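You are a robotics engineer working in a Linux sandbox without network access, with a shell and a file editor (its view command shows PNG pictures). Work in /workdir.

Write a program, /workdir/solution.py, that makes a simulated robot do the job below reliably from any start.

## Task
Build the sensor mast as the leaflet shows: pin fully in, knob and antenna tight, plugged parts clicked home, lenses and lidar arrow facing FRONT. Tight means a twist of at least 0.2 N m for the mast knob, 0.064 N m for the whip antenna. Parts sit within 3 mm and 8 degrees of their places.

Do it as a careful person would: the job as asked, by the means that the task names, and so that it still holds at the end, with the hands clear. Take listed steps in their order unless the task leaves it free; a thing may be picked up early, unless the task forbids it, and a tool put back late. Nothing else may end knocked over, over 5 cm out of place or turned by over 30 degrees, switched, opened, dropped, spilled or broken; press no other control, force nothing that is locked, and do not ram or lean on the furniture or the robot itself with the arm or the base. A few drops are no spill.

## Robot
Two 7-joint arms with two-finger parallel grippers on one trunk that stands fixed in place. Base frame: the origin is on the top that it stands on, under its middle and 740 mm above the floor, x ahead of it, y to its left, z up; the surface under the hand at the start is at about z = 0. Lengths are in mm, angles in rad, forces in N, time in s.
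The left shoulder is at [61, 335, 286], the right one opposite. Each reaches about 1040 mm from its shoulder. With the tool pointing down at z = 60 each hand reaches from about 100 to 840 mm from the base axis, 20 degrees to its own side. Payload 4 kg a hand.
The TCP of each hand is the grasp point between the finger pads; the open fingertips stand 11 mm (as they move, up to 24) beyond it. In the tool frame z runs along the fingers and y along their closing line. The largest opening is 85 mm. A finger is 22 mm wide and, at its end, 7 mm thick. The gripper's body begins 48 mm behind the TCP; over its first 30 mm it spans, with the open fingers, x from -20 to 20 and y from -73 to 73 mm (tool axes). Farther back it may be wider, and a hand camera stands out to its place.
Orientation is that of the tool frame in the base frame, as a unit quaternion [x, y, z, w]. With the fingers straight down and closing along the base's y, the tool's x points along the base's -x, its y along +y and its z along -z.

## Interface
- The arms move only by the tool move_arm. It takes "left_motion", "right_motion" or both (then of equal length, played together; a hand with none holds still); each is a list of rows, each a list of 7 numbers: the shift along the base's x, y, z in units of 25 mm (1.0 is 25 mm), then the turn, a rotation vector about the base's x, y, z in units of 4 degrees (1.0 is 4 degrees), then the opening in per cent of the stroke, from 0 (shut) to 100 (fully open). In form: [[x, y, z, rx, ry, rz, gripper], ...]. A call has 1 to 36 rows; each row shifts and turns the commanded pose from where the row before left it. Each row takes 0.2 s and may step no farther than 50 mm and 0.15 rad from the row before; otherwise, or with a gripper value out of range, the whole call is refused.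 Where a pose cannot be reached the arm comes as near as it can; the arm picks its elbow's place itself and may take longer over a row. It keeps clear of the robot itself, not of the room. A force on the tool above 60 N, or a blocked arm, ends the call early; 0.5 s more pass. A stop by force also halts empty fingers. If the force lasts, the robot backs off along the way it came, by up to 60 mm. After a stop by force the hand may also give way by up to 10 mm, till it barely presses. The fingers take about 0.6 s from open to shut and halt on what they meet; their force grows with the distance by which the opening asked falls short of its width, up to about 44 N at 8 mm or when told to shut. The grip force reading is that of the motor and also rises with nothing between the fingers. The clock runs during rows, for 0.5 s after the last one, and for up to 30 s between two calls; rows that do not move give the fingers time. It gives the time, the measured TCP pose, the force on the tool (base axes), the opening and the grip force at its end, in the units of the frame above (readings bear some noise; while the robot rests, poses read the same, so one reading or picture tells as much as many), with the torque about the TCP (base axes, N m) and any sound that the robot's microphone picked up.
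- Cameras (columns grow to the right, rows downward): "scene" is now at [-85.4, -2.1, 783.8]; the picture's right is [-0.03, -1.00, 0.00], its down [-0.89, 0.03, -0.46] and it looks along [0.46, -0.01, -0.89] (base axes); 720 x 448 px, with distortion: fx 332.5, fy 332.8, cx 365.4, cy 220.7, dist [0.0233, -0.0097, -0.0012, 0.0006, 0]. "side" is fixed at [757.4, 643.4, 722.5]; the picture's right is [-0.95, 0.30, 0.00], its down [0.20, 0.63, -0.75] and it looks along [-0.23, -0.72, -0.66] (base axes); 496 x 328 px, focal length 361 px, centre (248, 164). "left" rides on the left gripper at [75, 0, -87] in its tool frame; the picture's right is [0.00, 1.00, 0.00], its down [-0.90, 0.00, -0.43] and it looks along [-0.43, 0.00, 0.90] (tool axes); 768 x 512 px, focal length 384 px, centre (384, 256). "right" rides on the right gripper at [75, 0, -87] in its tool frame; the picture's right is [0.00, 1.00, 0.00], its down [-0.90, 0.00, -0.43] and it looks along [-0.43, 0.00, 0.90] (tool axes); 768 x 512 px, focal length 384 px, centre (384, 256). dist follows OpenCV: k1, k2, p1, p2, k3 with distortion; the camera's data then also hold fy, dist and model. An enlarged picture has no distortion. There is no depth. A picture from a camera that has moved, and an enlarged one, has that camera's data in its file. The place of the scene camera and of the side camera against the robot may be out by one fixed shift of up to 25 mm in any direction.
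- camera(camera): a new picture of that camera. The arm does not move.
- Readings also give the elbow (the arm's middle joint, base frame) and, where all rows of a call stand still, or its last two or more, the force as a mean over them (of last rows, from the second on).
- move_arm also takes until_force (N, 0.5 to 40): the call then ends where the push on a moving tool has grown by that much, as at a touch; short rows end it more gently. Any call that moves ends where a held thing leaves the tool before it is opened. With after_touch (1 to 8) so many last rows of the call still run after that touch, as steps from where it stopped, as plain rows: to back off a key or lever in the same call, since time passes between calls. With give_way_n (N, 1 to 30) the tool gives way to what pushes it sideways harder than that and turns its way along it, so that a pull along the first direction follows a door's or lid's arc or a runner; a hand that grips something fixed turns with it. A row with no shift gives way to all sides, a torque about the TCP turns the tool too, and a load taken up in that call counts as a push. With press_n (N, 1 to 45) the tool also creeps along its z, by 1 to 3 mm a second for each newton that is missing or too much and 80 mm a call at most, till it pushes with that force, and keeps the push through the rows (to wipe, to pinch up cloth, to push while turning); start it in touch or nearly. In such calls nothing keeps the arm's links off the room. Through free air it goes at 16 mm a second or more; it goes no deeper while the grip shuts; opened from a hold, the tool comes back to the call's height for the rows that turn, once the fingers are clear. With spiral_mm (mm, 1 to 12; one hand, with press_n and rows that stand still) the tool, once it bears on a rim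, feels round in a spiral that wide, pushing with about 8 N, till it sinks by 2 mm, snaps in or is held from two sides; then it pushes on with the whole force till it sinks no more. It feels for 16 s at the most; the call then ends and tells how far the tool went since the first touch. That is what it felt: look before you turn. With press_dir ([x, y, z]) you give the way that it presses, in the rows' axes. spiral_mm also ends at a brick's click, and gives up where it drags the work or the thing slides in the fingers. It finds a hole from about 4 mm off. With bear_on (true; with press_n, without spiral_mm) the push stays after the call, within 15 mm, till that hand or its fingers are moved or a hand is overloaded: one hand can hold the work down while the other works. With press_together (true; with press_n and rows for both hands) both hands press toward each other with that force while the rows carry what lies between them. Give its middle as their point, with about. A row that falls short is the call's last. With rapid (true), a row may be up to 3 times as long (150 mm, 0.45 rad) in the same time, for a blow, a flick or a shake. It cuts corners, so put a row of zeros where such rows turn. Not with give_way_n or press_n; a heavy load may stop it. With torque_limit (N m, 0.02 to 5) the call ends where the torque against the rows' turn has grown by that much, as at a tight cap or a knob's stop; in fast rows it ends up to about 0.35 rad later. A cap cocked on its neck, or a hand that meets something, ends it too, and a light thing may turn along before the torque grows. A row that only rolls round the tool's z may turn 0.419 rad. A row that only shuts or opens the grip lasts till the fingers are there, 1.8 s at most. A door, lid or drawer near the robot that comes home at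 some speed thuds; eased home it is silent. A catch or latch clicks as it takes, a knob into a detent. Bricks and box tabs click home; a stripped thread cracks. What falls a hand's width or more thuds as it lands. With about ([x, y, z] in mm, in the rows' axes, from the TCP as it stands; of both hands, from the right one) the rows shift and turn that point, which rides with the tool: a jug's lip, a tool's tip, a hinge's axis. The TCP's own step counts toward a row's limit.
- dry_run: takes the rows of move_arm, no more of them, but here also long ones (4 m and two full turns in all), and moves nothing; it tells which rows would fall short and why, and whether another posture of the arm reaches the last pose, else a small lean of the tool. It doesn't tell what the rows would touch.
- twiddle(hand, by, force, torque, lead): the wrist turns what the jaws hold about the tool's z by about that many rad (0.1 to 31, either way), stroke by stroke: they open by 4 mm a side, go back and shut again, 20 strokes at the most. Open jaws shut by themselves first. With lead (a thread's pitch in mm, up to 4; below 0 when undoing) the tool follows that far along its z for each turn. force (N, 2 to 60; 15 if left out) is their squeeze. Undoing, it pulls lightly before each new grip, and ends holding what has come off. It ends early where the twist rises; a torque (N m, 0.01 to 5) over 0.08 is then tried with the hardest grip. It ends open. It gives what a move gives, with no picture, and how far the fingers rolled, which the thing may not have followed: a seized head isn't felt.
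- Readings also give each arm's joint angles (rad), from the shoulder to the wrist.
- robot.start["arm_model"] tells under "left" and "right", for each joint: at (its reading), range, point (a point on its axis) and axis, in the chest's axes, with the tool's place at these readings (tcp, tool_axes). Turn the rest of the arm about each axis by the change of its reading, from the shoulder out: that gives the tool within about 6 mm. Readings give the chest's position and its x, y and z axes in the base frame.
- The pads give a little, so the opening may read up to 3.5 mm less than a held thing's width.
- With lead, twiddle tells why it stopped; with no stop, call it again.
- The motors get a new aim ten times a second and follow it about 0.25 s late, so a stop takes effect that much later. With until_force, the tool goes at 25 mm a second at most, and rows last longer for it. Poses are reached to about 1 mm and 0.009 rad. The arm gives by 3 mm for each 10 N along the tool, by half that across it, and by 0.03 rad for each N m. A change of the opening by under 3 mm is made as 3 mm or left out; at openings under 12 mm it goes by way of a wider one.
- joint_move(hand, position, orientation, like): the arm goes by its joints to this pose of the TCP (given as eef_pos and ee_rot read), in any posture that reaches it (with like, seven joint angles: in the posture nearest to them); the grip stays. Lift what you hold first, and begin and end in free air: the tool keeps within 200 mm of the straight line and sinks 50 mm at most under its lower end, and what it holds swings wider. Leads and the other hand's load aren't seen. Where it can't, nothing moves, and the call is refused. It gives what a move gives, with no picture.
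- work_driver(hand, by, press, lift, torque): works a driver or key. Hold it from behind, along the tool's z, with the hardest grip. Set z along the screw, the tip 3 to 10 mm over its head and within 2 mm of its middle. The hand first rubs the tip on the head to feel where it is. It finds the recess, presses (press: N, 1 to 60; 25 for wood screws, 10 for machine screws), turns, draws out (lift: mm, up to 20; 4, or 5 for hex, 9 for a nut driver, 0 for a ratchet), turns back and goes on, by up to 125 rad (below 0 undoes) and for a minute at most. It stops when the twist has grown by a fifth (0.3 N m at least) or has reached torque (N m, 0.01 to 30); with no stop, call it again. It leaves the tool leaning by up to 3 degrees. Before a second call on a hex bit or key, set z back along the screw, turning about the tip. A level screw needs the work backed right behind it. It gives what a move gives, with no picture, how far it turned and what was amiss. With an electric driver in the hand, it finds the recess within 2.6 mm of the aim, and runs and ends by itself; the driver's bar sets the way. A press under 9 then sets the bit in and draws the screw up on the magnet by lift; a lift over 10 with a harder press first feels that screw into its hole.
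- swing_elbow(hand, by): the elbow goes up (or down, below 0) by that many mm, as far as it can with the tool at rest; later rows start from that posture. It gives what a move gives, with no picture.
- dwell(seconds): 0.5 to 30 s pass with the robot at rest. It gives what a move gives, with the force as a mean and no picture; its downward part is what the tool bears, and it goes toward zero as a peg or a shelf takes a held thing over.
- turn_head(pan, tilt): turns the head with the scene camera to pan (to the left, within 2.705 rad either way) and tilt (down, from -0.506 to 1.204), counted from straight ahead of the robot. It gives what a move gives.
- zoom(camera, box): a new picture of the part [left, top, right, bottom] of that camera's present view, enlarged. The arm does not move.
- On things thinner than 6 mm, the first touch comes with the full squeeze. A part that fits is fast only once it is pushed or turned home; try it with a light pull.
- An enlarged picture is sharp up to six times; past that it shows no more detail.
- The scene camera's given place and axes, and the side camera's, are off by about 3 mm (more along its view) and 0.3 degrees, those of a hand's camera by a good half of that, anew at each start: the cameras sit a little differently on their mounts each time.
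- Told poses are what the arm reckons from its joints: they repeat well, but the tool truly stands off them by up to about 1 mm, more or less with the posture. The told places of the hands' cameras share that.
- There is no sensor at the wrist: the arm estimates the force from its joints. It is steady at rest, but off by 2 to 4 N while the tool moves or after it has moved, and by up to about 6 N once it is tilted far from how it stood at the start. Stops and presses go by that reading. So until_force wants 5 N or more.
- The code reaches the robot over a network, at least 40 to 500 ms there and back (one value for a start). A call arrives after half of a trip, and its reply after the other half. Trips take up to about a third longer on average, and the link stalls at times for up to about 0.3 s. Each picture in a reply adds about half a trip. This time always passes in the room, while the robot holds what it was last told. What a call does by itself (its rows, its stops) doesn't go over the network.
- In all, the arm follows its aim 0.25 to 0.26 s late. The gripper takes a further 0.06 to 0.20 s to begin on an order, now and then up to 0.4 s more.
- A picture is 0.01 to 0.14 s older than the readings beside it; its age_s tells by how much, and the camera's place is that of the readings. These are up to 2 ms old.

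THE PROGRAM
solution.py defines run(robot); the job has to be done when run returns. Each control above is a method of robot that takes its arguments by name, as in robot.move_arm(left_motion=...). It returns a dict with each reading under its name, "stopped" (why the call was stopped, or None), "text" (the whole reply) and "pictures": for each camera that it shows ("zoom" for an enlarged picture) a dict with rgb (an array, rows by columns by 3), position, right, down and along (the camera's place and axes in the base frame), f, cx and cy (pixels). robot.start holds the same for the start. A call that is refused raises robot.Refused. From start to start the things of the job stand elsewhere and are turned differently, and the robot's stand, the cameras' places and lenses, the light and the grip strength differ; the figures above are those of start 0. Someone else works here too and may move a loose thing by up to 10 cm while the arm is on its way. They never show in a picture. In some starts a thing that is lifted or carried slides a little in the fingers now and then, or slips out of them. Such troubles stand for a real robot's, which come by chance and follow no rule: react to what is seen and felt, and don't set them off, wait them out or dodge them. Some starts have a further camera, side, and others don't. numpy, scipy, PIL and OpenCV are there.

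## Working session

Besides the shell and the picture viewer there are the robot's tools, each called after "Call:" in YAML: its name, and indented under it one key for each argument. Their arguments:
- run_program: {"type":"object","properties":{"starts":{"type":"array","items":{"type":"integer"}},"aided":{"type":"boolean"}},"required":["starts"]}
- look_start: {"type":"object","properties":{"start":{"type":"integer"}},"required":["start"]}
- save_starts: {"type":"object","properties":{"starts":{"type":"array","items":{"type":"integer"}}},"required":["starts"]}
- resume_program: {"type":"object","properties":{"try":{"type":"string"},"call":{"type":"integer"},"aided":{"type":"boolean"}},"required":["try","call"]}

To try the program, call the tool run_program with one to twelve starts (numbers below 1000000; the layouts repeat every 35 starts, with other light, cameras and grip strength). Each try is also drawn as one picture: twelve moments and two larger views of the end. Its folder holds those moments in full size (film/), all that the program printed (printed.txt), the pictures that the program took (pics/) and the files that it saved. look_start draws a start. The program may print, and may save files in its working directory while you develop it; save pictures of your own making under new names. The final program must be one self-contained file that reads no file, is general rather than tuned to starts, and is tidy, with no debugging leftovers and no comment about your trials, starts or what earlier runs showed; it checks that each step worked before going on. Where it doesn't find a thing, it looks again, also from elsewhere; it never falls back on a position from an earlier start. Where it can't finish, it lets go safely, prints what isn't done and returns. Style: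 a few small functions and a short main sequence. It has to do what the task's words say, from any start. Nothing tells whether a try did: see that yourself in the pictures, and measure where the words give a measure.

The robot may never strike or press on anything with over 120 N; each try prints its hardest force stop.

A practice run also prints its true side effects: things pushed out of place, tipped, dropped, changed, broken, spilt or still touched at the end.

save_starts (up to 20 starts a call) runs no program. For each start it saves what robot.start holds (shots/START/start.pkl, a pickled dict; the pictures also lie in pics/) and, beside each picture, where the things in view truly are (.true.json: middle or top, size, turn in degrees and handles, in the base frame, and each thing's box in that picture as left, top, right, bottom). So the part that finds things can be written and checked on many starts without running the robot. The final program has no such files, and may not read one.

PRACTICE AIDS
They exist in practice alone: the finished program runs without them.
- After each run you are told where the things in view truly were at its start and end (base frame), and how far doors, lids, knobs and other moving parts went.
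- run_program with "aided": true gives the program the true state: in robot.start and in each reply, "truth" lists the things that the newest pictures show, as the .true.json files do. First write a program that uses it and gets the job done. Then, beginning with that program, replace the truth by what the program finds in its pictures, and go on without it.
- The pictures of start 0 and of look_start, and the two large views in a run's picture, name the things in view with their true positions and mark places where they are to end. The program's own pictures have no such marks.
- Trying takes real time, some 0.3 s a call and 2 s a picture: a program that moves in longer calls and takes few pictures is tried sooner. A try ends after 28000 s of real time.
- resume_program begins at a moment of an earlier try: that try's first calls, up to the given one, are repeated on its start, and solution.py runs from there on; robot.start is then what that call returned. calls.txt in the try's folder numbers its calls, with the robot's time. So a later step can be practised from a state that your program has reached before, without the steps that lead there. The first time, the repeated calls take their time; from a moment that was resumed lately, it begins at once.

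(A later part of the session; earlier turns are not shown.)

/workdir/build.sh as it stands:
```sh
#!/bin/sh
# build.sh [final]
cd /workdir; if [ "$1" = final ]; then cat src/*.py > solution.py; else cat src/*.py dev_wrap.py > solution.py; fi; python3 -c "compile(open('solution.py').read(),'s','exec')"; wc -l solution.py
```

```bash
cd /workdir && cat src/i_plan.py src/j_job.py; cat replay.py im.py lib.py t4.py t5.py
```

```text
# ------------------------------------------------------------------ choosing grips

BITES = {12: 0, 8: 0.15, 5.5: 0.45, 3.5: 1.1}  # how far the pads reach past a pinch's middle: what that costs
PLAY, BACK_OFF, LIFT, HOVER = 11, 55, 45, 22


@dataclass
class Move:
    """How one hand takes a part and where it brings it."""
    cost: float
    hand: Hand = None
    twin: np.ndarray = None  # the turn of the part onto itself that the grip is meant for
    grip: np.ndarray = None  # the tool's pose in the part
    width: float = 0
    approach: np.ndarray = None  # the posture from which the hand closes in
    target: np.ndarray = None  # the part's pose at the end
    arrival: np.ndarray = None  # the posture that holds the part clear of its target
    aside: bool = False  # whether the part is only set down, for another grip


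@lru_cache
def grips(kind):
    """All tool poses that hold a part, in its frame, with their widths and costs."""
    tools, widths, costs = [], [], []
    angles = np.arange(0, 360, 10)[:, None]
    slant = np.abs((angles + 45) % 90 - 45) * DEG
    depths = (list(BITES) - 8 * np.sin(slant)) / np.cos(slant)
    for (middle, line, width), side in itertools.product(kind.pinches, (1, -1)):
        ahead = X if line @ Z else -Z
        start = pose(np.c_[np.cross(side * line, ahead), side * line, ahead], middle)
        some = (start @ turn(Y, angles[:, 0])[:, None] @ shift((depths - tip(width))[..., None] * Z)).reshape(-1, 4, 4)
        points = carry(some, gripper_points(round(width))[0])
        fouls = kind.shape.distance(points.reshape(-1, 3), 1).reshape(len(some), -1).min(1) < -0.8
        tools, widths = tools + list(some), widths + [width] * len(some)
        costs += list(np.where(fouls, np.inf, np.resize(list(BITES.values()), len(some))))
    return np.array(tools), np.array(widths), np.array(costs)


def tightness(tools, widths, way_out, obstacles):
    """The cost of the room that the gripper has at each tool pose, as it comes and as it leaves."""
    room = np.full(len(tools), 30.0)
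    for width in np.unique(widths):
        for play, back, out in ((0, 0, 0), (PLAY, 0, 0), (PLAY, 20, 0), (PLAY, BACK_OFF, 0), (0, 0, 0.4), (0, 0, 1)):
            some = np.flatnonzero((widths == width) & (room > 0.8))
            points, extra = gripper_points(round(width + play))
            for batch in np.array_split(some, len(some) // 1500 + 1) if len(some) else ():
                there = carry(shift(out * way_out) @ tools[batch] @ shift(-back * Z), points)
                room[batch] = np.minimum(room[batch], (clearance(obstacles, there, 14) - extra).min(1))
    return np.where(room > 0.8, 2.5 * np.exp(-np.abs(room) / 1.4), np.inf)


def reach(hand, tools, way_out, obstacles):
    """For each tool pose the cost of its best posture, and that posture backed off and on the way out."""
    costs, stops = np.full(len(tools), np.inf), np.zeros((len(tools), 2, 7))
    angles, which = hand.chain.postures(tools) if len(tools) else ([], [])
    if len(angles):
        cost, others = hand.chain.strain(angles), []
        good = hand.arm_room(obstacles, angles) > 12
        for there in (tools[which] @ shift(-BACK_OFF * Z), shift(way_out) @ tools[which]):
            other, reached = hand.chain.solve(there, angles, 5)
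            good &= reached & (hand.arm_room(obstacles, other) > 12)
            cost, others = np.maximum(cost, hand.chain.strain(other)), others + [other]
        order = np.flatnonzero(good)[np.argsort(-cost[good])]
        costs[which[order]], stops[which[order]] = cost[order], np.stack(others, 1)[order]
    return costs, stops


class Station:
    """The costs and postures, by hand, of each grip on a part at each of some poses."""

    def __init__(self, bench, part, poses, holds, way_out=LIFT * Z, lean=0.4):
        self.poses, (self.grips, self.widths, costs) = poses, holds
        tools, obstacles = product(poses, self.grips), bench.obstacles(part)
        tilt = np.arccos(np.clip(-tools[:, 2, 2], -1, 1)) / DEG
        costs = np.where(tilt < 76, np.tile(costs, len(poses)) + lean * (tilt / 45) ** 2, np.inf)
        some = np.isfinite(costs)
        costs[some] += tightness(tools[some], np.tile(self.widths, len(poses))[some], way_out, obstacles)
        some = np.flatnonzero(np.isfinite(costs))
        _, first, spread = np.unique(some // min(len(BITES), len(self.grips)), return_index=True, return_inverse=True)
        self.costs, self.stops = {}, {}
        for hand in bench.hands:
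            other = bench.other(hand)
            strains, stops = reach(hand, tools[some[first]], way_out, obstacles + other.body(other.rest))
            self.costs[hand], self.stops[hand] = costs.copy(), np.zeros((len(costs), 2, 7))
            self.costs[hand][some] += strains[spread]
            self.stops[hand][some] = stops[spread]
            self.costs[hand].shape, self.stops[hand].shape = (len(poses), -1), (len(poses), -1, 2, 7)


def best_move(part, start, end, onward=0):
    """The cheapest move between two stations; `onward` is what each pose at the end will cost later."""
    best = Move(np.inf)
    for hand in start.costs:
        first, last = start.costs[hand], end.costs[hand] + np.reshape(onward, (-1, 1))
        for grip in np.argsort(first.min(0) + last.min(0))[:40]:
            approach, arrival = start.stops[hand][:, grip, 0, None], end.stops[hand][:, grip, 1]
            costs = (first[:, grip, None] + last[:, grip] + 0.3 * hand.parked
                     + 0.1 * np.abs(approach - hand.angles).max(2) + 0.2 * np.abs(approach - arrival).max(2))
            a, b = np.unravel_index(np.argmin(costs), costs.shape)
            if costs[a, b] < best.cost:
                best = Move(costs[a, b], hand, part.kind.turns[a], start.grips[grip], start.widths[grip],
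                            approach[a, 0], end.poses[b], arrival[b])
    return best


def free_rests(bench, part):
    """Poses in which the part can be set down on bare board."""
    points = carry(level(bench.kit), grid(np.arange(-300, 301, 10), np.arange(-115, 106, 10), 19).reshape(-1, 3))
    room = np.min([clearance(bench.things(part) + bench.ground[1:], points + up * Z, 70, False)
                   for up in (0, 45, 90)], 0) - length(points - place(bench.kit)) / 15
    first = points[np.argmax(room)]
    second = points[np.argmax(room - 100 * (length(points - first) < 140))]
    shape = part.kind.shape
    lies = [over(0, 0, BOARD_TOP - 19 + np.max((shape.corners - shape.middle) @ sole))
            @ pose(Rotation.align_vectors([-Z], [sole])[0].as_matrix()) for sole in part.kind.soles]
    return product(shift([first, second]), turn(Z, np.arange(0, 360, 45)), np.array(lies), shift(-shape.middle))


def plan(bench, part, seats):
    """The best move of a part to one of the seats, or to a rest from which it can be gripped better."""
    kind = part.kind
    tools, widths, costs = grips(kind)
    start = Station(bench, part, part.at @ kind.turns, (tools, widths, costs))
    straight = np.where((tools[:, 2, 2] < -0.999) | (kind.pitch == 0), costs, np.inf)
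    end = Station(bench, part, product(seats, kind.turns), (tools, widths, straight),
                  seats[0, :3, 2] * (kind.depth + HOVER), lean=0.8)
    direct = best_move(part, start, end)
    if direct.cost < 5.5:
        return direct
    useful = np.isfinite(np.vstack([*start.costs.values(), *end.costs.values()])).any(0)
    turns = kind.turns[::max(kind.twins // 4, 1)]
    rests = Station(bench, part, product(free_rests(bench, part), turns), (tools, widths, np.where(useful, costs, np.inf)))
    onward = np.min([(rests.costs[hand] + end.costs[hand].min(0)).reshape(-1, len(turns) * len(tools)).min(1)
                     for hand in bench.hands], 0)
    detour = best_move(part, start, rests, np.repeat(np.minimum(onward, 12), len(turns)) + 1.5)
    detour.aside = True
    return min(direct, detour, key=lambda move: move.cost)


# ------------------------------------------------------------------ handling the parts

def pick(bench, part, move):
    """Takes the part, after a last look at it."""
    hand, shape = move.hand, part.kind.shape
    hand.grip(move.width + PLAY)
    bench.go(hand, move.approach)
    view = hand.look(bench.things(part), part.middle, 2 * shape.radius + 30)
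    at, matches = fit(shape, part.at, [view], 2, (1.5, 1.5, 0.5, 0.01, 0.01, 0.02))
    if matches.mean() < 0.75 * GOOD_MATCH:
        raise Trouble("it no longer lies where it was")
    part.at = at @ move.twin
    hand.glide(gap(hand.tool, part.at @ move.grip @ shift(-35 * Z)))
    hand.glide(gap(hand.tool, part.at @ move.grip), 5, until_force=14)
    if length(gap(hand.tool, part.at @ move.grip)[:3]) > 3:
        raise Trouble("the fingers met something on their way to it")
    hand.grip(0)
    if abs(hand.width + 0.5 - move.width) > 3:
        raise Trouble("the fingers did not close on it as planned")
    hand.load, hand.held = part, inverse(move.grip)
    hand.glide(LIFT * Z, 12)


def sight_load(hand, view):
    """Finds how the load sits between the pads; it can only have slid or swung along them."""
    shape, tool = hand.load.kind.shape, hand.tool
    slides = product(shift(np.array([0 * X, 4 * X, -4 * X, 5 * Z, 10 * Z])), turn(Y, [0, -12, 12]))
    for some in (slides[:1], slides):
        at, match = best_fit(shape, tool @ some @ hand.held, [view], reach=1.5, axes=tool[:3, :3],
                             doubt=(2, 0.5, 2, 0.01, 0.08, 0.03))
        if match > 1.25 * GOOD_MATCH:
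            break
    if match < 0.75 * GOOD_MATCH:
        raise Trouble("it does not sit in the fingers as it should")
    hand.held = inverse(tool) @ at


def line_up(bench, hand, host, target):
    """Sees the load and its seat in one picture, and brings it to just outside the seat."""
    kind, (shape, host_at) = hand.load.kind, bench.host(host)
    screens = [thing for thing in bench.things() if thing[0] is not shape]
    middle = place(hand.tool @ hand.held @ shift(kind.shape.middle))
    sight_load(hand, hand.look(screens, middle, 2 * kind.shape.radius + 25))
    view = hand.look(screens + [(kind.shape, hand.tool @ hand.held)])
    seen = fit(shape, host_at, [view], 1.5, (1.2, 1.2, 0.7, 0.003, 0.003, 0.01))[0]
    target = seen @ inverse(host_at) @ target
    for height in (6, 3):
        hand.glide(gap(hand.tool, target @ shift((kind.depth + height) * Z) @ inverse(hand.held)), 8)
    return target


def short_of(hand, target):
    """How far the load still is from home."""
    return place(inverse(target) @ hand.tool @ hand.held)[2]


def press(hand, way, force, rows=6, **options):
    return hand.glide(0 * Z, rest=rows, press_n=force, press_dir=way.tolist(), **options)


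def push_home(hand, target):
    kind, inward = hand.load.kind, -target[:3, 2]
    for _ in range(3):
        hand.glide(inward * (short_of(hand, target) + 4), 3, until_force=12)
        if short_of(hand, target) < 3.5:
            break
        press(hand, inward, 20, spiral_mm=4)
    else:
        raise Trouble("it does not enter its seat")
    press(hand, inward, 45, 8)


def screw_on(hand, target):
    kind, part = hand.load.kind, hand.load
    hand.glide(-target[:3, 2] * 8, 2, until_force=7)
    hand.load = None
    for _ in range(4):
        reply = hand.call("twiddle", hand=hand.name, by=30, torque=kind.torque, lead=kind.pitch)
        if reply["stopped"]:
            break
    part.at = target


def let_go(hand):
    if hand.load:
        hand.load.at, hand.load = hand.tool @ hand.held, None
    hand.grip(hand.width + PLAY)
    hand.glide(-BACK_OFF * hand.tool[:3, 2], 14)


def set_down(bench, hand, move):
    bench.go(hand, move.arrival)
    middle = place(hand.tool @ hand.held @ shift(hand.load.kind.shape.middle))
    sight_load(hand, hand.look((), middle, 2 * hand.load.kind.shape.radius + 25))
    hand.glide(gap(hand.tool, shift(8 * Z) @ move.target @ inverse(hand.held)), 12)
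    hand.glide(-12 * Z, 1.5, until_force=7)
    let_go(hand)


def check_seated(bench, hand, part, host, target):
    shape, host_at = bench.host(host)
    view = hand.look([thing for thing in bench.things(part) if thing[0] is not shape] + [(part.kind.shape, target)])
    seen = fit(shape, host_at, [view], 1.5, (1.2, 1.2, 0.7, 0.003, 0.003, 0.01))[0]
    target = seen @ inverse(host_at) @ target
    view = hand.look(bench.things(part), place(target @ shift(part.kind.shape.middle)), 2 * part.kind.shape.radius + 25)
    at, match = best_fit(part.kind.shape, target @ shift(np.outer([0, 3, 6], Z)), [view], reach=1, axes=target[:3, :3],
                         doubt=(0.2, 0.2, 3, 0.01, 0.01, 0.03))
    print("seated", part.kind.name, (gap(np.eye(4), inverse(target) @ at) / [1, 1, 1, DEG, DEG, DEG]).round(1), round(match, 2))
    part.at = host_at @ inverse(seen) @ at


def install(bench, name, host, seats):
    """Fits one part of a kind into one of the seats, and gives that seat's number."""
    for _ in range(3):
        part = bench.loose(name)[0]
        inspect(bench, part)
        move = plan(bench, part, bench.host(host)[1] @ seats)
        if move.hand is None:
            raise Trouble("there is no room to grip it")
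        hand = move.hand
        pick(bench, part, move)
        if move.aside:
            set_down(bench, hand, move)
            continue
        bench.go(hand, move.arrival)
        target = line_up(bench, hand, host, move.target)
        (screw_on if part.kind.pitch else push_home)(hand, target)
        let_go(hand)
        check_seated(bench, hand, part, host, move.target)
        part.fitted = True
        return np.argmin(length(place(bench.host(host)[1] @ seats) - place(target)))
    raise Trouble("no grip leads to its seat")


def run(robot):
    bench = Bench(robot)
    for hand in bench.hands:
        hand.glide((400 - hand.tool[2, 3]) * Z, 40)
        hand.calibrate()
    take_stock(bench, find_kit(bench))
    measure_foot(bench)
    steps = list(STEPS)
    while steps:
        name, host, _ = steps[0]
        seats = np.array([seat for other, _, seat in steps if other == name])
        steps.pop(install(bench, name, host, seats))
    for hand in bench.hands:
        bench.go(hand, hand.rest)
# replay.py RUN_DIR [own]: replays recorded replies through the current (or the run's own) code
import sys,os,pickle,cv2,numpy as np
class Replay:
    replay=True
    class Refused(Exception): pass
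    class End(BaseException): pass
    def __init__(s,d,stop=10**9): s.start,s.calls=pickle.load(open(d+'/rec.pkl','rb')); s.i=0; s.stop=min(stop,len(s.calls))
    def __getattr__(s,name):
        def call(**k):
            if s.i>=s.stop or s.calls[s.i][0]!=name: raise RuntimeError(f'replay ends at {s.i} of {len(s.calls)}: {name}')
            rep=s.calls[s.i][2]; s.i+=1
            if isinstance(rep,str): raise s.Refused(rep)
            return {**rep,'pictures':{c:{**p,'rgb':cv2.imdecode(p['rgb'],1)} for c,p in rep['pictures'].items()}}
        return call
if __name__=='__main__':
    d=os.path.abspath(sys.argv[1]); f=(d if len(sys.argv)>2 else '/workdir')+'/solution.py'; os.chdir('/workdir/v'); g={'__name__':'__main__'}; exec(compile(open(f).read(),f,'exec'),g); g['run'](Replay(d))
# im.py RUN 'range(..)' [cols] -> v/m.png of fit overlays
import sys,pickle,cv2,glob
from mont import mont
I=pickle.load(open((glob.glob(f'runs/{sys.argv[1]}')+['v'])[0]+'/ims.pkl','rb')); cv2.imwrite('v/m.png',mont([I[i] for i in eval(sys.argv[2]) if i<len(I)],int(sys.argv[3]) if len(sys.argv)>3 else 6))
import glob,os,pickle,json,sys,time
for _f in sorted(glob.glob('/workdir/src/*.py')): exec(compile(open(_f).read(),_f,'exec'))
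from mont import mont
np.set_printoptions(precision=2,suppress=True,linewidth=200)
def draw(shape,at,v,size=384,zoom=.58):
    im=(255*(np.clip(v.rgb[:,:,::-1],0,255)/255)**.7).astype('u1').copy()
    p,_=shape.edges_seen(place(inverse(at)@v.camera)); p=carry(at,p); px=v.project(p[v.sees(p)])
    if len(px)<3: px=np.array([[0,0],[768,512.]])
    c=(px.min(0)+px.max(0))/2; r=(px.max(0)-px.min(0)).max()*zoom; k=size/2/r
    im=cv2.warpAffine(im,np.array([[k,0,size/2-k*c[0]],[0,k,size/2-k*c[1]]]),(size,size))
    for x,y in (px-c)*k+size/2: cv2.circle(im,(int(round(x)),int(round(y))),1,(255,0,255),-1)
    return im
NAMES={'square mast':'mast','lock pin':'pin','sensor deck':'deck','mast knob':'knob','whip antenna':'antenna','mast lidar':'lidar','status beacon':'beacon','position receiver':'receiver','head lamp':'lamp','mast camera':'camera'}
def load(f,opening=85,mount=MOUNT):
    j=json.load(open(f[:-4]+'.json')); j['rgb']=cv2.imread(f)[:,:,::-1].copy()
    cam=pose(Rotation.from_matrix(np.transpose([j[a] for a in('right','down','along')])).as_matrix(),j['position']); tool=cam@inverse(MOUNT)
    return View(j,tool@mount,[(fingers(opening),tool)])
def truth_of(s):
    out={}
    for f in glob.glob(f'/workdir/shots/{s%35}/pics/*.true.json'):
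        t=json.load(open(f))
        for x in (t if isinstance(t,list) else t['things']): out[(x['name'],tuple(x['centre']))]=x
    return list(out.values())
def label(im,t):
    cv2.putText(im,t,(3,14),0,.45,(0,0,0),3); cv2.putText(im,t,(3,14),0,.45,(0,255,255),1); return im
from lib import *
import lib,replay
def report(s,T):
    o=[]
    for n,c in DEBUG:
        P=np.array([t['centre'] for t in T if NAMES.get(t['name'])==n]+[[0,0,0]]); e=[length(P-place(at@shift(KINDS[n].shape.middle))).min() for _,_,at in c]
        g=max([(m,x) for (_,m,_),x in zip(c,e) if x<30],default=(0,0)); w=max([m for (_,m,_),x in zip(c,e) if x>=30],default=0)
        o.append(f'{n[:3]} {g[0]:.1f}'+(f'/{w:.1f}' if w>.3 else '')+('!!' if w>=g[0] else '')+(f'({g[1]:.0f})' if g[1]>8 else ''))
    print(s,' '.join(o),flush=True); DEBUG.clear()
for d in sorted(sum((glob.glob('runs/'+a) for a in sys.argv[1:]),[])):
    s=int(d.split('start')[1]); T=truth_of(s); get=lambda n:[t for t in T if t['name']==n][0]; t0=time.time()
    if os.path.exists(d+'/rec.pkl'):
        r=replay.Replay(d); b=Bench(r)
        for h in b.hands: h.glide(Z); h.calibrate()
        vs=find_kit(b)
    else:
        class r: start=pickle.load(open(f'shots/{s}/start.pkl','rb'))
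        b=Bench(r); b.kit=over(*get('mast foot')['centre'][:2])@turn(Z,get('mast foot')['yaw']); b.fixed.append((LEAFLET,over(*get('mast leaflet')['centre'][:2])@turn(Z,get('mast leaflet')['yaw'])))
        vs=[load(x) for x in sorted(glob.glob(d+'/pics/*.png')) if 'zoom' not in x and '/000' not in x]
    take_stock(b,vs); report(s,T)
print(time.time()-t0)
# offline planner smoke test with truth poses
from lib import *
class R: pass
def bench_of(s):
    r=R(); r.start=pickle.load(open(f'shots/{s}/start.pkl','rb')); b=Bench(r); T=truth_of(s); get=lambda n:[t for t in T if t['name']==n][0]
    b.kit=over(*get('mast foot')['centre'][:2])@turn(Z,get('mast foot')['yaw']); b.fixed+=[(LEAFLET,over(*get('mast leaflet')['centre'][:2])@turn(Z,get('mast leaflet')['yaw'])),(FOOT,b.kit)]; b.ground=[(BOARD,b.kit),(RESTS,b.kit)]
    rng=np.random.default_rng(s)
    for t in T:
        if t['name'] in NAMES:
            p=[p for p in b.loose(NAMES[t['name']]) if p.at is None][0]; L=p.kind.shape.lies; e=abs(np.degrees(np.arccos(np.clip(L[:,2,2],-1,1)))-t['tilt'])+abs(place(L@shift(p.kind.shape.middle))[:,2]-t['centre'][2]+t['foot_top_z'][0])+rng.random(len(L))*.5
            Rm=turn(X,90) if p.kind.name=='pin' else np.eye(4) if t['tilt']<8 else turn(Z,rng.random()*360)@pose(L[np.argmin(e)][:3,:3])
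            p.at=shift(t['centre'])@turn(Z,t['yaw'])@Rm@shift(-p.kind.shape.middle)
    return b
if __name__=='__main__':
  for s in eval(sys.argv[1]):
    b=bench_of(s); steps=list(STEPS); out=[]; t0=time.time(); n=0
    tl=lambda T:round(np.arccos(np.clip(-T[2,2],-1,1))/DEG)
    while steps:
        name,host,_=steps[0]; seats=b.host(host)[1]@np.array([x for o,_,x in steps if o==name]); p=b.loose(name)[0]
        if p.at is None: out.append(name+'?'); p.at=seats[0]; p.fitted=True; steps.pop(0); continue
        m=plan(b,p,seats); n+=1
        if m.hand is None or n>3: out.append(f'{name} FAIL'); m.target=seats[0]; m.aside=False
        else: out.append(f'{name[:4]}{"*"*m.aside} {m.hand.name[0]}{m.cost:.1f} {tl(p.at@m.twin@m.grip)}/{tl(m.target@m.grip)}')
        p.at=m.target
        if not m.aside: p.fitted=True; n=0; steps.pop(np.argmin(length(place(seats)-place(p.at))))
    print(s,', '.join(out),f'{time.time()-t0:.0f}s',flush=True)
```

```bash
cd /workdir && ./build.sh
```

```text
1411 solution.py
```

View /workdir/start0/pics/000_scene.png

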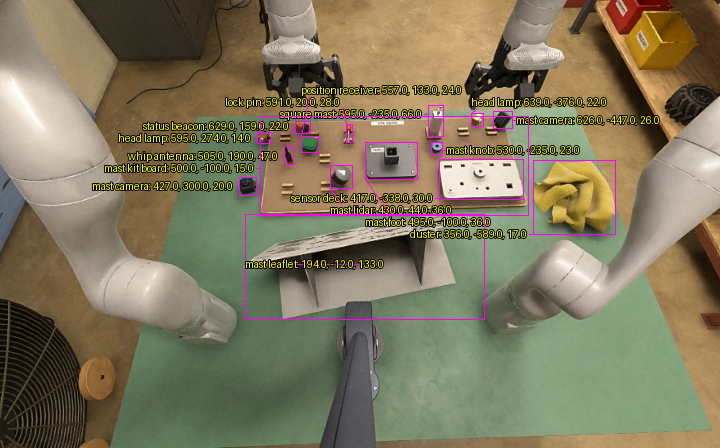

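Call:
run_program:
  starts: [0,1,2]
  aided: true

```text
start 0: the program ran to its end; ended at 236 s after 93 calls; force stops 0; side effects: mast deck is still touched; picture: runs/009_start0/film.png
truly, at the start (base frame, mm): square mast middle [595.0, -235.0, 66.0], turned 90.0 degrees; lock pin middle [591.0, 20.0, 28.0], turned 90.0 degrees; sensor deck middle [417.0, -338.0, 30.0], turned 90.0 degrees; mast lidar middle [430.0, 44.0, 36.0], turned 172.0 degrees; mast knob middle [530.0, -235.0, 23.0], turned 90.0 degrees; whip antenna middle [505.0, 190.0, 47.0], turned 90.0 degrees; mast camera middle [626.0, -447.0, 26.0], turned 37.0 degrees; mast camera middle [427.0, 300.0, 20.0], turned 12.0 degrees; head lamp middle [639.0, -376.0, 22.0], turned -129.0 degrees; head lamp middle [595.0, 274.0, 14.0], turned 79.0 degrees; position receiver middle [557.0, 133.0, 24.0], turned 74.0 degrees; status beacon middle [629.0, 159.0, 22.0], turned 144.0 degrees; mast foot middle [495.0, -100.0, 36.0], turned 90.0 degrees; mast kit board middle [500.0, -100.0, 15.0], turned 90.0 degrees; mast leaflet middle [194.0, -12.0, 133.0], turned 100.0 degrees; duster middle [356.0, -589.0, 17.0], its own corners [[328.0, -622.0, 1.0], [293.0, -499.0, 4.0], [322.0, -499.0, 1.0], [461.0, -633.0, 2.0]], 33% lying open
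truly, at the end (base frame, mm): square mast middle [444.0, -100.0, 81.0], turned 84.0 degrees; lock pin middle [453.0, -101.0, 42.0], turned 83.0 degrees; sensor deck middle [478.0, -111.0, 123.0], turned 91.0 degrees; mast lidar middle [429.0, 43.0, 36.0], turned 172.0 degrees; mast knob middle [530.0, -235.0, 23.0], turned 90.0 degrees; whip antenna middle [505.0, 190.0, 47.0], turned 90.0 degrees; mast camera middle [626.0, -446.0, 26.0], turned 37.0 degrees; mast camera middle [427.0, 300.0, 20.0], turned 12.0 degrees; head lamp middle [638.0, -376.0, 22.0], turned -133.0 degrees; head lamp middle [595.0, 274.0, 14.0], turned 79.0 degrees; position receiver middle [557.0, 134.0, 24.0], turned 74.0 degrees; status beacon middle [628.0, 160.0, 22.0], turned 144.0 degrees; mast foot middle [445.0, -100.0, 36.0], turned 84.0 degrees; mast kit board middle [500.0, -100.0, 15.0], turned 90.0 degrees; mast leaflet middle [194.0, -12.0, 133.0], turned 100.0 degrees

start 1: the program ran to its end; ended at 510 s after 191 calls; force stops 0; side effects: mast lidar is still touched; picture: runs/009_start1/film.png
truly, at the start (base frame, mm): square mast middle [695.0, -335.0, 66.0], turned 90.0 degrees; lock pin middle [691.0, -80.0, 28.0], turned 90.0 degrees; sensor deck middle [517.0, -438.0, 30.0], turned 90.0 degrees; mast lidar middle [515.0, -25.0, 38.0], turned 90.0 degrees; mast knob middle [630.0, -335.0, 23.0], turned 90.0 degrees; whip antenna middle [605.0, 90.0, 47.0], turned 90.0 degrees; mast camera middle [638.0, -599.0, 21.0], turned -11.0 degrees; mast camera middle [744.0, 187.0, 21.0], turned -79.0 degrees; head lamp middle [646.0, -524.0, 22.0], turned 113.0 degrees; head lamp middle [646.0, -20.0, 22.0], turned 134.0 degrees; position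 receiver middle [621.0, 136.0, 24.0], turned 173.0 degrees; status beacon middle [459.0, 126.0, 22.0], turned 55.0 degrees; mast leaflet middle [289.0, -239.0, 133.0], turned 92.0 degrees; mast foot middle [595.0, -200.0, 36.0], turned 90.0 degrees; mast kit board middle [600.0, -200.0, 15.0], turned 90.0 degrees; duster middle [456.0, -689.0, 17.0], its own corners [[428.0, -722.0, 1.0], [393.0, -599.0, 4.0], [422.0, -599.0, 1.0], [561.0, -733.0, 2.0]], 33% lying open
truly, at the end (base frame, mm): square mast middle [544.0, -199.0, 81.0], turned 85.0 degrees; lock pin middle [553.0, -201.0, 42.0], turned 83.0 degrees; sensor deck middle [577.0, -186.0, 107.0], turned 88.0 degrees; mast lidar middle [551.0, -196.0, 153.0], turned 87.0 degrees; mast knob middle [774.0, -199.0, 15.0], turned -16.0 degrees; whip antenna middle [662.0, -48.0, 20.0], turned 84.0 degrees; mast camera middle [638.0, -599.0, 21.0], turned -11.0 degrees; mast camera middle [744.0, 187.0, 21.0], turned -79.0 degrees; head lamp middle [646.0, -524.0, 22.0], turned 117.0 degrees; head lamp middle [647.0, -19.0, 22.0], turned 135.0 degrees; position receiver middle [621.0, 136.0, 24.0], turned 173.0 degrees; status beacon middle [456.0, 128.0, 22.0], turned 140.0 degrees; mast foot middle [544.0, -200.0, 36.0], turned 85.0 degrees; mast kit board middle [600.0, -200.0, 15.0], turned 90.0 degrees; mast leaflet middle [289.0, -239.0, 133.0], turned 92.0 degrees

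start 2: the program ran to its end; ended at 148 s after 66 calls; force stops 0; side effects: none; picture: runs/009_start2/film.png
truly, at the start (base frame, mm): square mast middle [658.0, -28.0, 66.0], turned 135.0 degrees; lock pin middle [474.0, 149.0, 28.0], turned 135.0 degrees; sensor deck middle [605.0, -227.0, 30.0], turned 135.0 degrees; mast lidar middle [324.0, 27.0, 36.0], turned 172.0 degrees; mast knob middle [612.0, -74.0, 23.0], turned 135.0 degrees; whip antenna middle [293.0, 209.0, 47.0], turned 135.0 degrees; mast camera middle [776.0, -68.0, 32.0], turned -75.0 degrees; mast camera middle [405.0, 112.0, 32.0], turned 150.0 degrees; head lamp middle [821.0, -227.0, 11.0], turned -23.0 degrees; head lamp middle [381.0, 259.0, 22.0], turned -173.0 degrees; position receiver middle [282.0, 111.0, 24.0], turned 124.0 degrees; status beacon middle [146.0, 144.0, 22.0], turned 135.0 degrees; mast foot middle [491.0, -4.0, 36.0], turned 135.0 degrees; mast leaflet middle [244.0, -175.0, 133.0], turned 132.0 degrees; mast kit board middle [495.0, 0.0, 15.0], turned 135.0 degrees
truly, at the end (base frame, mm): square mast middle [658.0, -28.0, 66.0], turned 135.0 degrees; lock pin middle [474.0, 149.0, 28.0], turned 135.0 degrees; sensor deck middle [605.0, -227.0, 30.0], turned 135.0 degrees; mast lidar middle [324.0, 27.0, 36.0], turned 172.0 degrees; mast knob middle [612.0, -74.0, 23.0], turned 135.0 degrees; whip antenna middle [293.0, 209.0, 47.0], turned 135.0 degrees; mast camera middle [776.0, -68.0, 32.0], turned -75.0 degrees; mast camera middle [405.0, 112.0, 32.0], turned 150.0 degrees; head lamp middle [821.0, -227.0, 11.0], turned -23.0 degrees; head lamp middle [381.0, 259.0, 22.0], turned -173.0 degrees; position receiver middle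 [282.0, 111.0, 24.0], turned 124.0 degrees; status beacon middle [144.0, 142.0, 22.0], turned -149.0 degrees; mast leaflet middle [249.0, -150.0, 133.0], turned 136.0 degrees; mast foot middle [491.0, -4.0, 36.0], turned 135.0 degrees; mast kit board middle [495.0, 0.0, 15.0], turned 135.0 degrees
```

```bash
cd /workdir && cut -c1-230 runs/009_start0/log.txt
```

```text
  #1 t2 r move_ [0.0 0.0 132.0]  p [450.1 -304.3 400.9] F [1 0 -1] w 85.2  
  #3 t4 l move_ [0.0 0.0 109.2]  p [450.8 91.2 400.0] F [2 -1 0] w 85.2  
  #5 t12 l joint   p [379.8 570.6 429.7] F [3 -1 2] w 85.2  
  #6 t15 r joint   p [412.1 -335.0 399.8] F [-1 1 -2] w 85.2  
  #8 t22 r joint   p [380.4 -570.3 430.5] F [-0 0 -0] w 85.2  
  #9 t24 l joint   p [522.7 306.7 407.9] F [-0 2 2] w 85.2  
   fit0 find_kit foot m0.69 n1 d [-0.3 -0.5 -0.0] [0.0 -0.0 -0.5] mid [495.5 -100.6 36.0] tilt [0]
   fit2 find_kit board m0.87 n278 d [-0.3 2.3 1.0] [0.0 -0.0 0.1] mid [500.2 -98.2 6.5] tilt [0]
  #11 t28 l joint   p [559.0 308.9 408.7] F [-1 0 2] w 85.2  
  #13 t30 l joint   p [481.9 105.5 405.4] F [1 2 3] w 85.2  
  #15 t34 l joint   p [379.4 570.4 429.8] F [1 -1 2] w 85.2  
  #16 t37 r joint   p [484.5 -296.6 407.0] F [-0 -1 0] w 85.2  
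  #18 t40 r joint   p [484.5 -427.7 418.6] F [-0 1 -1] w 85.2  
   fit4 find_kit leaflet m0.84 n1 d [2.6 -2.5 1.2] [0.0 0.0 -2.3] mid [195.6 -10.9 132.9] tilt [0]
   fit6 locate deck m0.73 n1 d [23.7 -0.9 -5.1] [-1.0 -0.4 -179.6] mid [416.5 -337.9 29.1] tilt [1]
   fit8 locate pin m0.58 n1 d [-0.2 -0.2 -0.7] [21.9 11.0 -1.7] mid [590.4 19.9 27.8] tilt [93]
   fit10 locate knob m0.84 n1 d [0.0 -0.0 -3.3] [-0.5 0.6 3.5] mid [529.5 -235.8 21.9] tilt [1]
   fit12 locate knob m0.34 n1 d [-0.9 -0.5 -2.2] [1.9 -3.3 7.0] mid [427.3 311.1 23.9] tilt [91]
   fit14 locate beacon m0.70 n1 d [1.4 -0.7 -0.4] [12.4 21.8 0.5] mid [629.4 158.8 20.6] tilt [92]
   fit16 locate receiver m0.64 n1 d [-1.4 -2.4 -4.4] [-15.8 -34.5 172.8] mid [557.3 133.1 23.7] tilt [5]
   fit18 locate lamp m0.55 n1 d [-0.1 -0.2 -7.8] [-9.6 1.0 0.1] mid [595.7 274.0 7.3] tilt [100]
   fit20 locate lamp m0.49 n1 d [0.0 -0.3 -1.0] [1.1 -5.4 -1.9] mid [638.0 -377.4 21.7] tilt [93]
   fit22 locate lamp m0.20 n1 d [-0.7 -22.7 -14.3] [62.9 47.6 147.2] mid [302.2 -531.2 19.4] tilt [66]
   fit24 locate lamp m0.32 n1 d [1.9 0.5 -1.5] [-1.5 14.4 -23.5] mid [469.3 -583.8 30.9] tilt [40]
   fit26 locate lamp m0.49 n1 d [0.0 -0.3 -1.0] [1.1 -5.4 -1.9] mid [638.0 -377.4 21.7] tilt [93]
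   fit28 locate lamp m0.20 n1 d [-0.7 -22.7 -14.3] [62.9 47.6 147.2] mid [302.2 -531.2 19.4] tilt [66]
   fit30 locate lamp m0.32 n1 d [1.9 0.5 -1.5] [-1.5 14.4 -23.5] mid [469.3 -583.8 30.9] tilt [40]
   fit32 locate lamp m0.22 n1 d [1.7 2.2 -0.3] [-0.0 -13.1 -0.1] mid [296.7 -599.1 26.9] tilt [71]
   fit34 locate lidar m0.67 n1 d [-0.1 2.6 0.3] [5.7 6.1 -14.7] mid [429.7 42.9 34.8] tilt [24]
   fit36 locate lidar m0.21 n1 d [-15.0 0.0 -4.2] [-57.5 36.4 -165.8] mid [240.9 -197.7 18.5] tilt [27]
   fit38 locate lidar m0.36 n1 d [5.1 -4.7 -16.3] [-86.8 -91.0 -15.3] mid [631.8 -446.1 6.9] tilt [100]
   fit40 locate lidar m0.28 n1 d [9.8 -0.1 -2.3] [11.2 -75.9 10.6] mid [433.6 300.3 20.2] tilt [92]
   fit42 locate camera m0.73 n1 d [-7.9 12.2 -34.4] [-98.4 118.8 84.3] mid [627.3 -447.9 20.4] tilt [33]
   fit44 locate camera m0.80 n1 d [-35.6 9.8 -5.5] [-11.1 -86.9 -149.5] mid [333.0 477.9 36.6] tilt [88]
   fit45 locate camera m0.50 n1 d [-21.8 -0.5 -28.0] [108.3 -21.5 -96.6] mid [421.2 304.8 12.5] tilt [88]
   fit47 locate camera m0.16 n1 d [-0.2 8.3 -12.4] [13.8 4.9 131.0] mid [498.8 191.8 13.0] tilt [167]
   fit49 locate camera m0.80 n1 d [-35.6 9.8 -5.5] [-11.1 -86.9 -149.5] mid [333.0 477.9 36.6] tilt [88]
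   fit50 locate camera m0.50 n1 d [-21.8 -0.5 -28.0] [108.3 -21.5 -96.6] mid [421.2 304.8 12.5] tilt [88]
   fit52 locate camera m0.16 n1 d [-0.2 8.3 -12.4] [13.8 4.9 131.0] mid [498.8 191.8 13.0] tilt [167]
   fit54 locate antenna m0.69 n1 d [0.1 1.2 -0.9] [0.4 0.1 41.2] mid [504.7 189.8 44.9] tilt [0]
   fit56 locate antenna m0.70 n1 d [-0.7 1.6 -1.5] [0.4 0.2 19.8] mid [504.7 189.8 45.2] tilt [0]
   fit58 locate mast m0.52 n1 d [0.6 -1.2 -5.9] [-0.9 -0.3 -4.8] mid [594.3 -237.2 67.0] tilt [1]
   fit60 locate mast m0.46 n1 d [7.0 2.1 -10.7] [85.4 28.0 -57.7] mid [250.5 -213.9 45.4] tilt [58]
   fit61 locate mast m0.52 n1 d [-0.8 -1.0 -8.1] [-0.9 0.4 86.6] mid [594.3 -237.2 66.9] tilt [1]
STOCK 6 deck[416 -338 29] pin[590 20 28] knob[529 -236 22] beacon[629 159 21] receiver[557 133 24] lamp[596 274 7] lamp[638 -377 22] lidar[430 43 35] camera[627 -448 20] camera[333 478 37] antenna[505 190 45] mast[594 -237 67]
  #20 t55 r joint   p [516.2 -155.4 211.3] F [-0 -1 0] w 85.2  
  #22 t58 r joint   p [490.5 -57.1 217.5] F [1 -1 1] w 85.2  
   fit63 measure_foot foot m0.55 n1506 d [-0.5 -1.9 -0.1] [0.0 0.0 -0.0] mid [494.7 -100.1 36.8] tilt [0]
  #24 t60 r joint   p [587.2 -163.3 228.9] F [-2 -0 2] w 85.2  
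  #26 t63 r joint   p [635.1 -252.0 239.5] F [-0 1 0] w 85.2  
   fit65 inspect mast m0.64 n1 d [-0.4 2.1 -3.7] [0.2 1.0 90.0] mid [594.0 -235.7 63.3] tilt [0]
PLAN mast cost 0.3 right  w 25 tilts 10 10 tip [0 2 57] cpu 1.2
  #28 t68 r move_ [0.0 0.0 0.0]  p [635.4 -251.8 239.5] F [-1 1 1] w 35.5  {'left_mean force': [1.17, -1.51, 1.98], 'right_mean force': [-0.42, 1.3, 0.53]}
  #29 t71 r joint   p [582.3 -235.7 143.6] F [0 -0 1] w 35.5  
   fit67 pick mast m0.56 n282 d [0.6 0.3 -0.4] [0.0 -0.4 0.1] mid [594.3 -235.4 62.9] tilt [1]
  #31 t73 r move_ [3.0 0.5 -20.0]  p [585.2 -235.0 123.8] F [-2 -1 2] w 35.5  
  #32 t75 r move_ [6.5 -0.3 -34.6] {'until_force': 14} p [591.7 -235.0 89.3] F [0 -1 3] w 35.5  
  #33 t76 r move_ [0.0 0.0 0.0]  p [591.4 -235.2 89.1] F [0 -1 3] w 24.7  {'left_mean force': [1.13, -1.47, 1.89], 'right_mean force': [0.41, -1.2, 2.93]}
  #34 t79 r move_ [0.0 0.0 45.0]  p [591.2 -235.5 133.8] F [-0 0 -2] w 24.7  
  #35 t81 r joint   p [492.2 -100.5 164.8] F [-1 -2 -2] w 24.7  
   fit68 sight_load mast m0.60 n1 d [0.0 -0.1 -1.4] [0.4 -1.1 -0.1] mid [495.3 -100.7 139.9] tilt [1]
   fit69 line_up foot m0.76 n461 d [-0.4 -0.0 1.7] [0.0 0.4 0.1] mid [494.6 -100.2 38.5] tilt [0]
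  #38 t84 r move_ [-0.4 0.7 -15.4]  p [491.7 -98.9 150.1] F [-1 -1 -1] w 24.7  
  #39 t85 r move_ [0.0 -0.9 -3.7]  p [491.8 -100.8 146.0] F [-0 -1 -0] w 24.7  
  #40 t89 r move_ [-0.3 0.0 -44.6] {'until_force': 12} p [491.5 -99.8 104.0] F [-3 -2 4] w 24.7  
  #41 t92 r move_ [0.0 0.0 0.0] {'press_n': 45, 'press_dir': '[-0.0 0.0 -1.0]'} p [495.7 -99.4 87.3] F [-6 -4 36] w 24.7  {'left_mean force': [1.04, -1.5, 1.88], 'right_mean force': [-8.7, -5.02, 30.4]}
  #42 t94 r move_ [0.0 0.0 0.0]  p [495.8 -99.7 87.5] F [-1 -2 1] w 35.3  {'left_mean force': [1.37, -1.55, 2.03], 'right_mean force': [-1.5, -1.92, 1.19]}
  #43 t96 r move_ [-11.5 0.3 53.8]  p [480.1 -99.6 121.2] F [-1 -0 -1] w 35.3  
   fit70 check_seated foot m0.77 n447 d [-0.1 0.0 1.6] [-0.1 0.3 0.0] mid [494.8 -100.0 38.4] tilt [0]
   fit71 check_seated mast m0.45 n1 d [0.0 0.1 -1.3] [0.4 -0.3 -0.5] mid [494.6 -99.7 79.1] tilt [0]
PRINT seated mast [ 0.   0.1 -1.3  0.4 -0.3 -0.5] 0.45
  #46 t98 r joint   p [481.1 -99.5 184.3] F [1 0 -1] w 35.3  
  #47 t101 r joint   p [560.5 21.1 183.3] F [-1 -2 1] w 35.3  
  #49 t104 r joint   p [511.3 57.3 160.6] F [0 -1 0] w 35.3  
   fit72 inspect pin m0.61 n1 d [-0.3 -1.8 -0.4] [177.8 -5.3 -4.1] mid [590.1 18.3 26.7] tilt [90]
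PLAN pin cost 3.1 right  w 17 tilts 16 10 tip [0 -4 13] cpu 1.7
  #51 t108 r move_ [0.0 0.0 0.0]  p [511.6 57.0 160.9] F [1 -2 0] w 28.3  {'left_mean force': [1.3, -1.48, 2.06], 'right_mean force': [0.48, -1.47, 0.04]}
  #52 t113 r joint   p [627.9 0.6 99.2] F [-0 -0 2] w 28.3  
   fit74 pick pin m0.69 n197 d [0.5 0.5 0.0] [-0.0 0.4 -0.0] mid [590.6 18.7 26.8] tilt [90]
  #54 t115 r move_ [-2.7 5.1 -19.0]  p [624.8 5.9 80.8] F [-1 -1 1] w 28.3  
  #55 t117 r move_ [-5.4 7.4 -34.3] {'until_force': 14} p [618.6 13.5 45.8] F [-0 -0 4] w 28.3  
  #56 t119 r move_ [0.0 0.0 0.0]  p [619.2 13.4 46.6] F [0 0 2] w 16.8  {'left_mean force': [1.3, -1.53, 2.08], 'right_mean force': [0.03, 0.05, 2.5]}
  #57 t120 r move_ [0.0 0.0 45.0]  p [619.8 12.7 91.7] F [0 0 -1] w 16.8  
  #58 t122 r joint   p [594.7 -100.3 54.0] F [0 -1 -1] w 16.8  
   fit75 sight_load pin m0.76 n1 d [-3.5 -0.0 3.5] [0.0 -3.5 0.1] mid [561.7 -100.2 31.7] tilt [93]
   fit76 line_up foot m0.72 n101 d [-1.0 0.1 2.0] [-0.0 -0.0 -0.1] mid [493.7 -100.0 38.8] tilt [0]
  #61 t124 r move_ [-13.2 -0.1 12.1]  p [581.8 -100.8 65.6] F [2 0 -0] w 16.8  
  #62 t126 r move_ [-3.3 0.4 0.5]  p [578.4 -99.8 66.4] F [1 -0 -0] w 16.8  
  #63 t129 r move_ [-49.9 0.2 -0.0] {'until_force': 12} p [555.4 -100.7 65.3] F [-2 -3 -1] w 16.8 stopped in row 12 (right hand): the force on the tool changed by as much as was asked; the commanded pose now lies on the row's line
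  #64 t142 r move_ [0.0 0.0 0.0] {'press_n': 20, 'press_dir': '[-1.0 0.0 -0.0]', 'spiral_mm': 4} p [485.0 -103.7 62.7] F [2 -2 -0] w 16.8 stopped in row 7 (right hand): it sank and bears again, or is held from two sides; the comma
  #65 t145 r move_ [40.2 -0.2 0.0] {'until_force': 12} p [526.4 -105.6 62.1] F [-2 -3 0] w 16.8  
  #66 t148 r move_ [0.0 0.0 0.0] {'press_n': 45, 'press_dir': '[-1.0 0.0 -0.0]'} p [477.3 -103.9 62.5] F [13 -1 -4] w 16.8  {'left_mean force': [1.34, -1.44, 2.14], 'right_mean force': [4.73, -2.46, -1.9]}
  #67 t150 r move_ [0.0 0.0 0.0]  p [477.3 -103.7 62.5] F [2 -1 1] w 28.1  {'left_mean force': [1.32, -1.45, 2.21], 'right_mean force': [2.12, -1.31, 0.83]}
  #68 t151 r move_ [-1.6 -4.4 54.8]  p [470.0 -108.5 117.5] F [-0 -1 0] w 28.1  
   fit77 check_seated foot m0.09 n578 d [1.2 -1.9 -0.1] [-0.0 0.0 0.2] mid [495.9 -102.0 36.7] tilt [0]
   fit78 check_seated pin m0.02 n1 d [0.1 0.0 -1.4] [0.0 -0.2 -0.0] mid [501.7 -101.9 39.7] tilt [90]
PRINT seated pin [ 0.1  0.  -1.4  0.  -0.2 -0. ] 0.02
  #71 t155 r joint   p [447.2 -283.1 246.8] F [-0 0 0] w 28.1  
  #73 t158 r joint   p [455.4 -378.0 248.2] F [-0 1 1] w 28.1  
   fit79 inspect deck m0.62 n1 d [-0.3 -0.3 0.6] [0.1 0.1 -0.0] mid [416.2 -338.3 29.8] tilt [1]
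PLAN deck cost 1.2 right  w 32 tilts 10 10 tip [1 1 2] cpu 1.6
  #75 t164 r move_ [0.0 0.0 0.0]  p [455.5 -377.7 248.4] F [-0 1 1] w 43.2  {'left_mean force': [1.36, -1.52, 2.19], 'right_mean force': [-0.48, 0.81, 0.96]}
  #76 t166 r joint   p [438.0 -347.1 111.6] F [1 -1 1] w 43.2  
   fit81 pick deck m0.57 n695 d [-0.5 0.5 -0.2] [0.2 -0.5 -0.1] mid [415.8 -337.7 29.4] tilt [0]
  #78 t167 r move_ [-3.3 2.6 -19.5]  p [435.5 -344.6 93.1] F [0 -1 1] w 43.2  
  #79 t170 r move_ [-5.2 4.4 -35.5] {'until_force': 14} p [429.6 -339.5 57.4] F [-1 0 2] w 43.2  
  #80 t172 r move_ [0.0 0.0 0.0]  p [430.4 -339.7 57.8] F [0 -2 3] w 31.9  {'left_mean force': [1.31, -1.55, 2.2], 'right_mean force': [-0.59, -0.31, 3.12]}
  #81 t174 r move_ [0.0 0.0 45.0]  p [429.8 -340.3 102.5] F [-0 -2 -2] w 31.9  
  #82 t176 r joint   p [463.7 -221.0 199.1] F [-0 -2 -1] w 31.9  
  #83 t177 r joint   p [496.9 -101.8 199.0] F [-0 -1 -2] w 31.9  
   fit82 sight_load deck m0.56 n1 d [0.9 1.5 -0.3] [-0.1 0.1 0.1] mid [482.1 -101.1 170.9] tilt [0]
   fit83 line_up foot m0.00 n205 d [-1.8 -0.5 0.1] [0.0 -0.0 0.6] mid [492.8 -100.6 37.0] tilt [0]
  #86 t180 r move_ [-1.4 0.5 -15.9]  p [495.3 -101.9 182.8] F [0 0 -1] w 31.9  
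  #87 t181 r move_ [0.2 0.6 -2.7]  p [496.3 -100.7 180.7] F [-0 -1 0] w 31.9  
  #88 t184 r move_ [0.0 0.0 -45.6] {'until_force': 12} p [495.5 -102.0 160.0] F [2 -1 1] w 31.9 stopped in row 11 (right hand): the force on the tool changed by as much as was asked; the commanded pose now lies on the row's line, 
  #89 t201 r move_ [0.0 0.0 0.0] {'press_n': 20, 'press_dir': '[0.0 0.0 -1.0]', 'spiral_mm': 4} p [493.0 -103.5 159.9] F [6 -6 8] w 31.9  {'left_mean force': [1.28, -1.6, 2.2], 'right_mean force': [1.57, -2.03, 7.29], 'the right t
  #90 t203 r move_ [0.0 0.0 -24.8] {'until_force': 12} p [493.5 -103.0 159.5] F [1 -0 0] w 31.9 stopped in row 4 (right hand): the force on the tool changed by as much as was asked; the commanded pose now lies on the row's line, a
  #91 t220 r move_ [0.0 0.0 0.0] {'press_n': 20, 'press_dir': '[0.0 0.0 -1.0]', 'spiral_mm': 4} p [490.9 -106.6 158.6] F [6 -3 8] w 31.9  {'left_mean force': [0.91, -1.66, 2.49], 'right_mean force': [1.48, -1.48, 6.8], 'the right 
  #92 t222 r move_ [0.0 0.0 -23.6] {'until_force': 12} p [491.3 -106.1 158.5] F [-0 -2 0] w 31.9 stopped in row 4 (right hand): the force on the tool changed by as much as was asked; the commanded pose now lies on the row's line, 
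  #93 t236 r move_ [0.0 0.0 0.0] {'press_n': 20, 'press_dir': '[0.0 0.0 -1.0]', 'spiral_mm': 4} p [497.5 -112.7 145.0] F [1 -1 3] w 31.9 stopped in row 7 (right hand): it sank and bears again, or is held from two sides; the comman
CRASH Trouble('it does not enter its seat') 
  File "solution.py", line 1408, in run
    try: _run(r)
         ~~~~^^^
  File "solution.py", line 1351, in run
    steps.pop(install(bench, name, host, seats))
              ~~~~~~~^^^^^^^^^^^^^^^^^^^^^^^^^^
  File "solution.py", line 1332, in install
    (screw_on if part.kind.pitch else push_home)(hand, target)
    ~~~~~~~~~~~~~~~~~~~~~~~~~~~~~~~~~~~~~~~~~~~~^^^^^^^^^^^^^^
  File "solution.py", line 1274, in push_home
    raise Trouble("it does not enter its seat")
```

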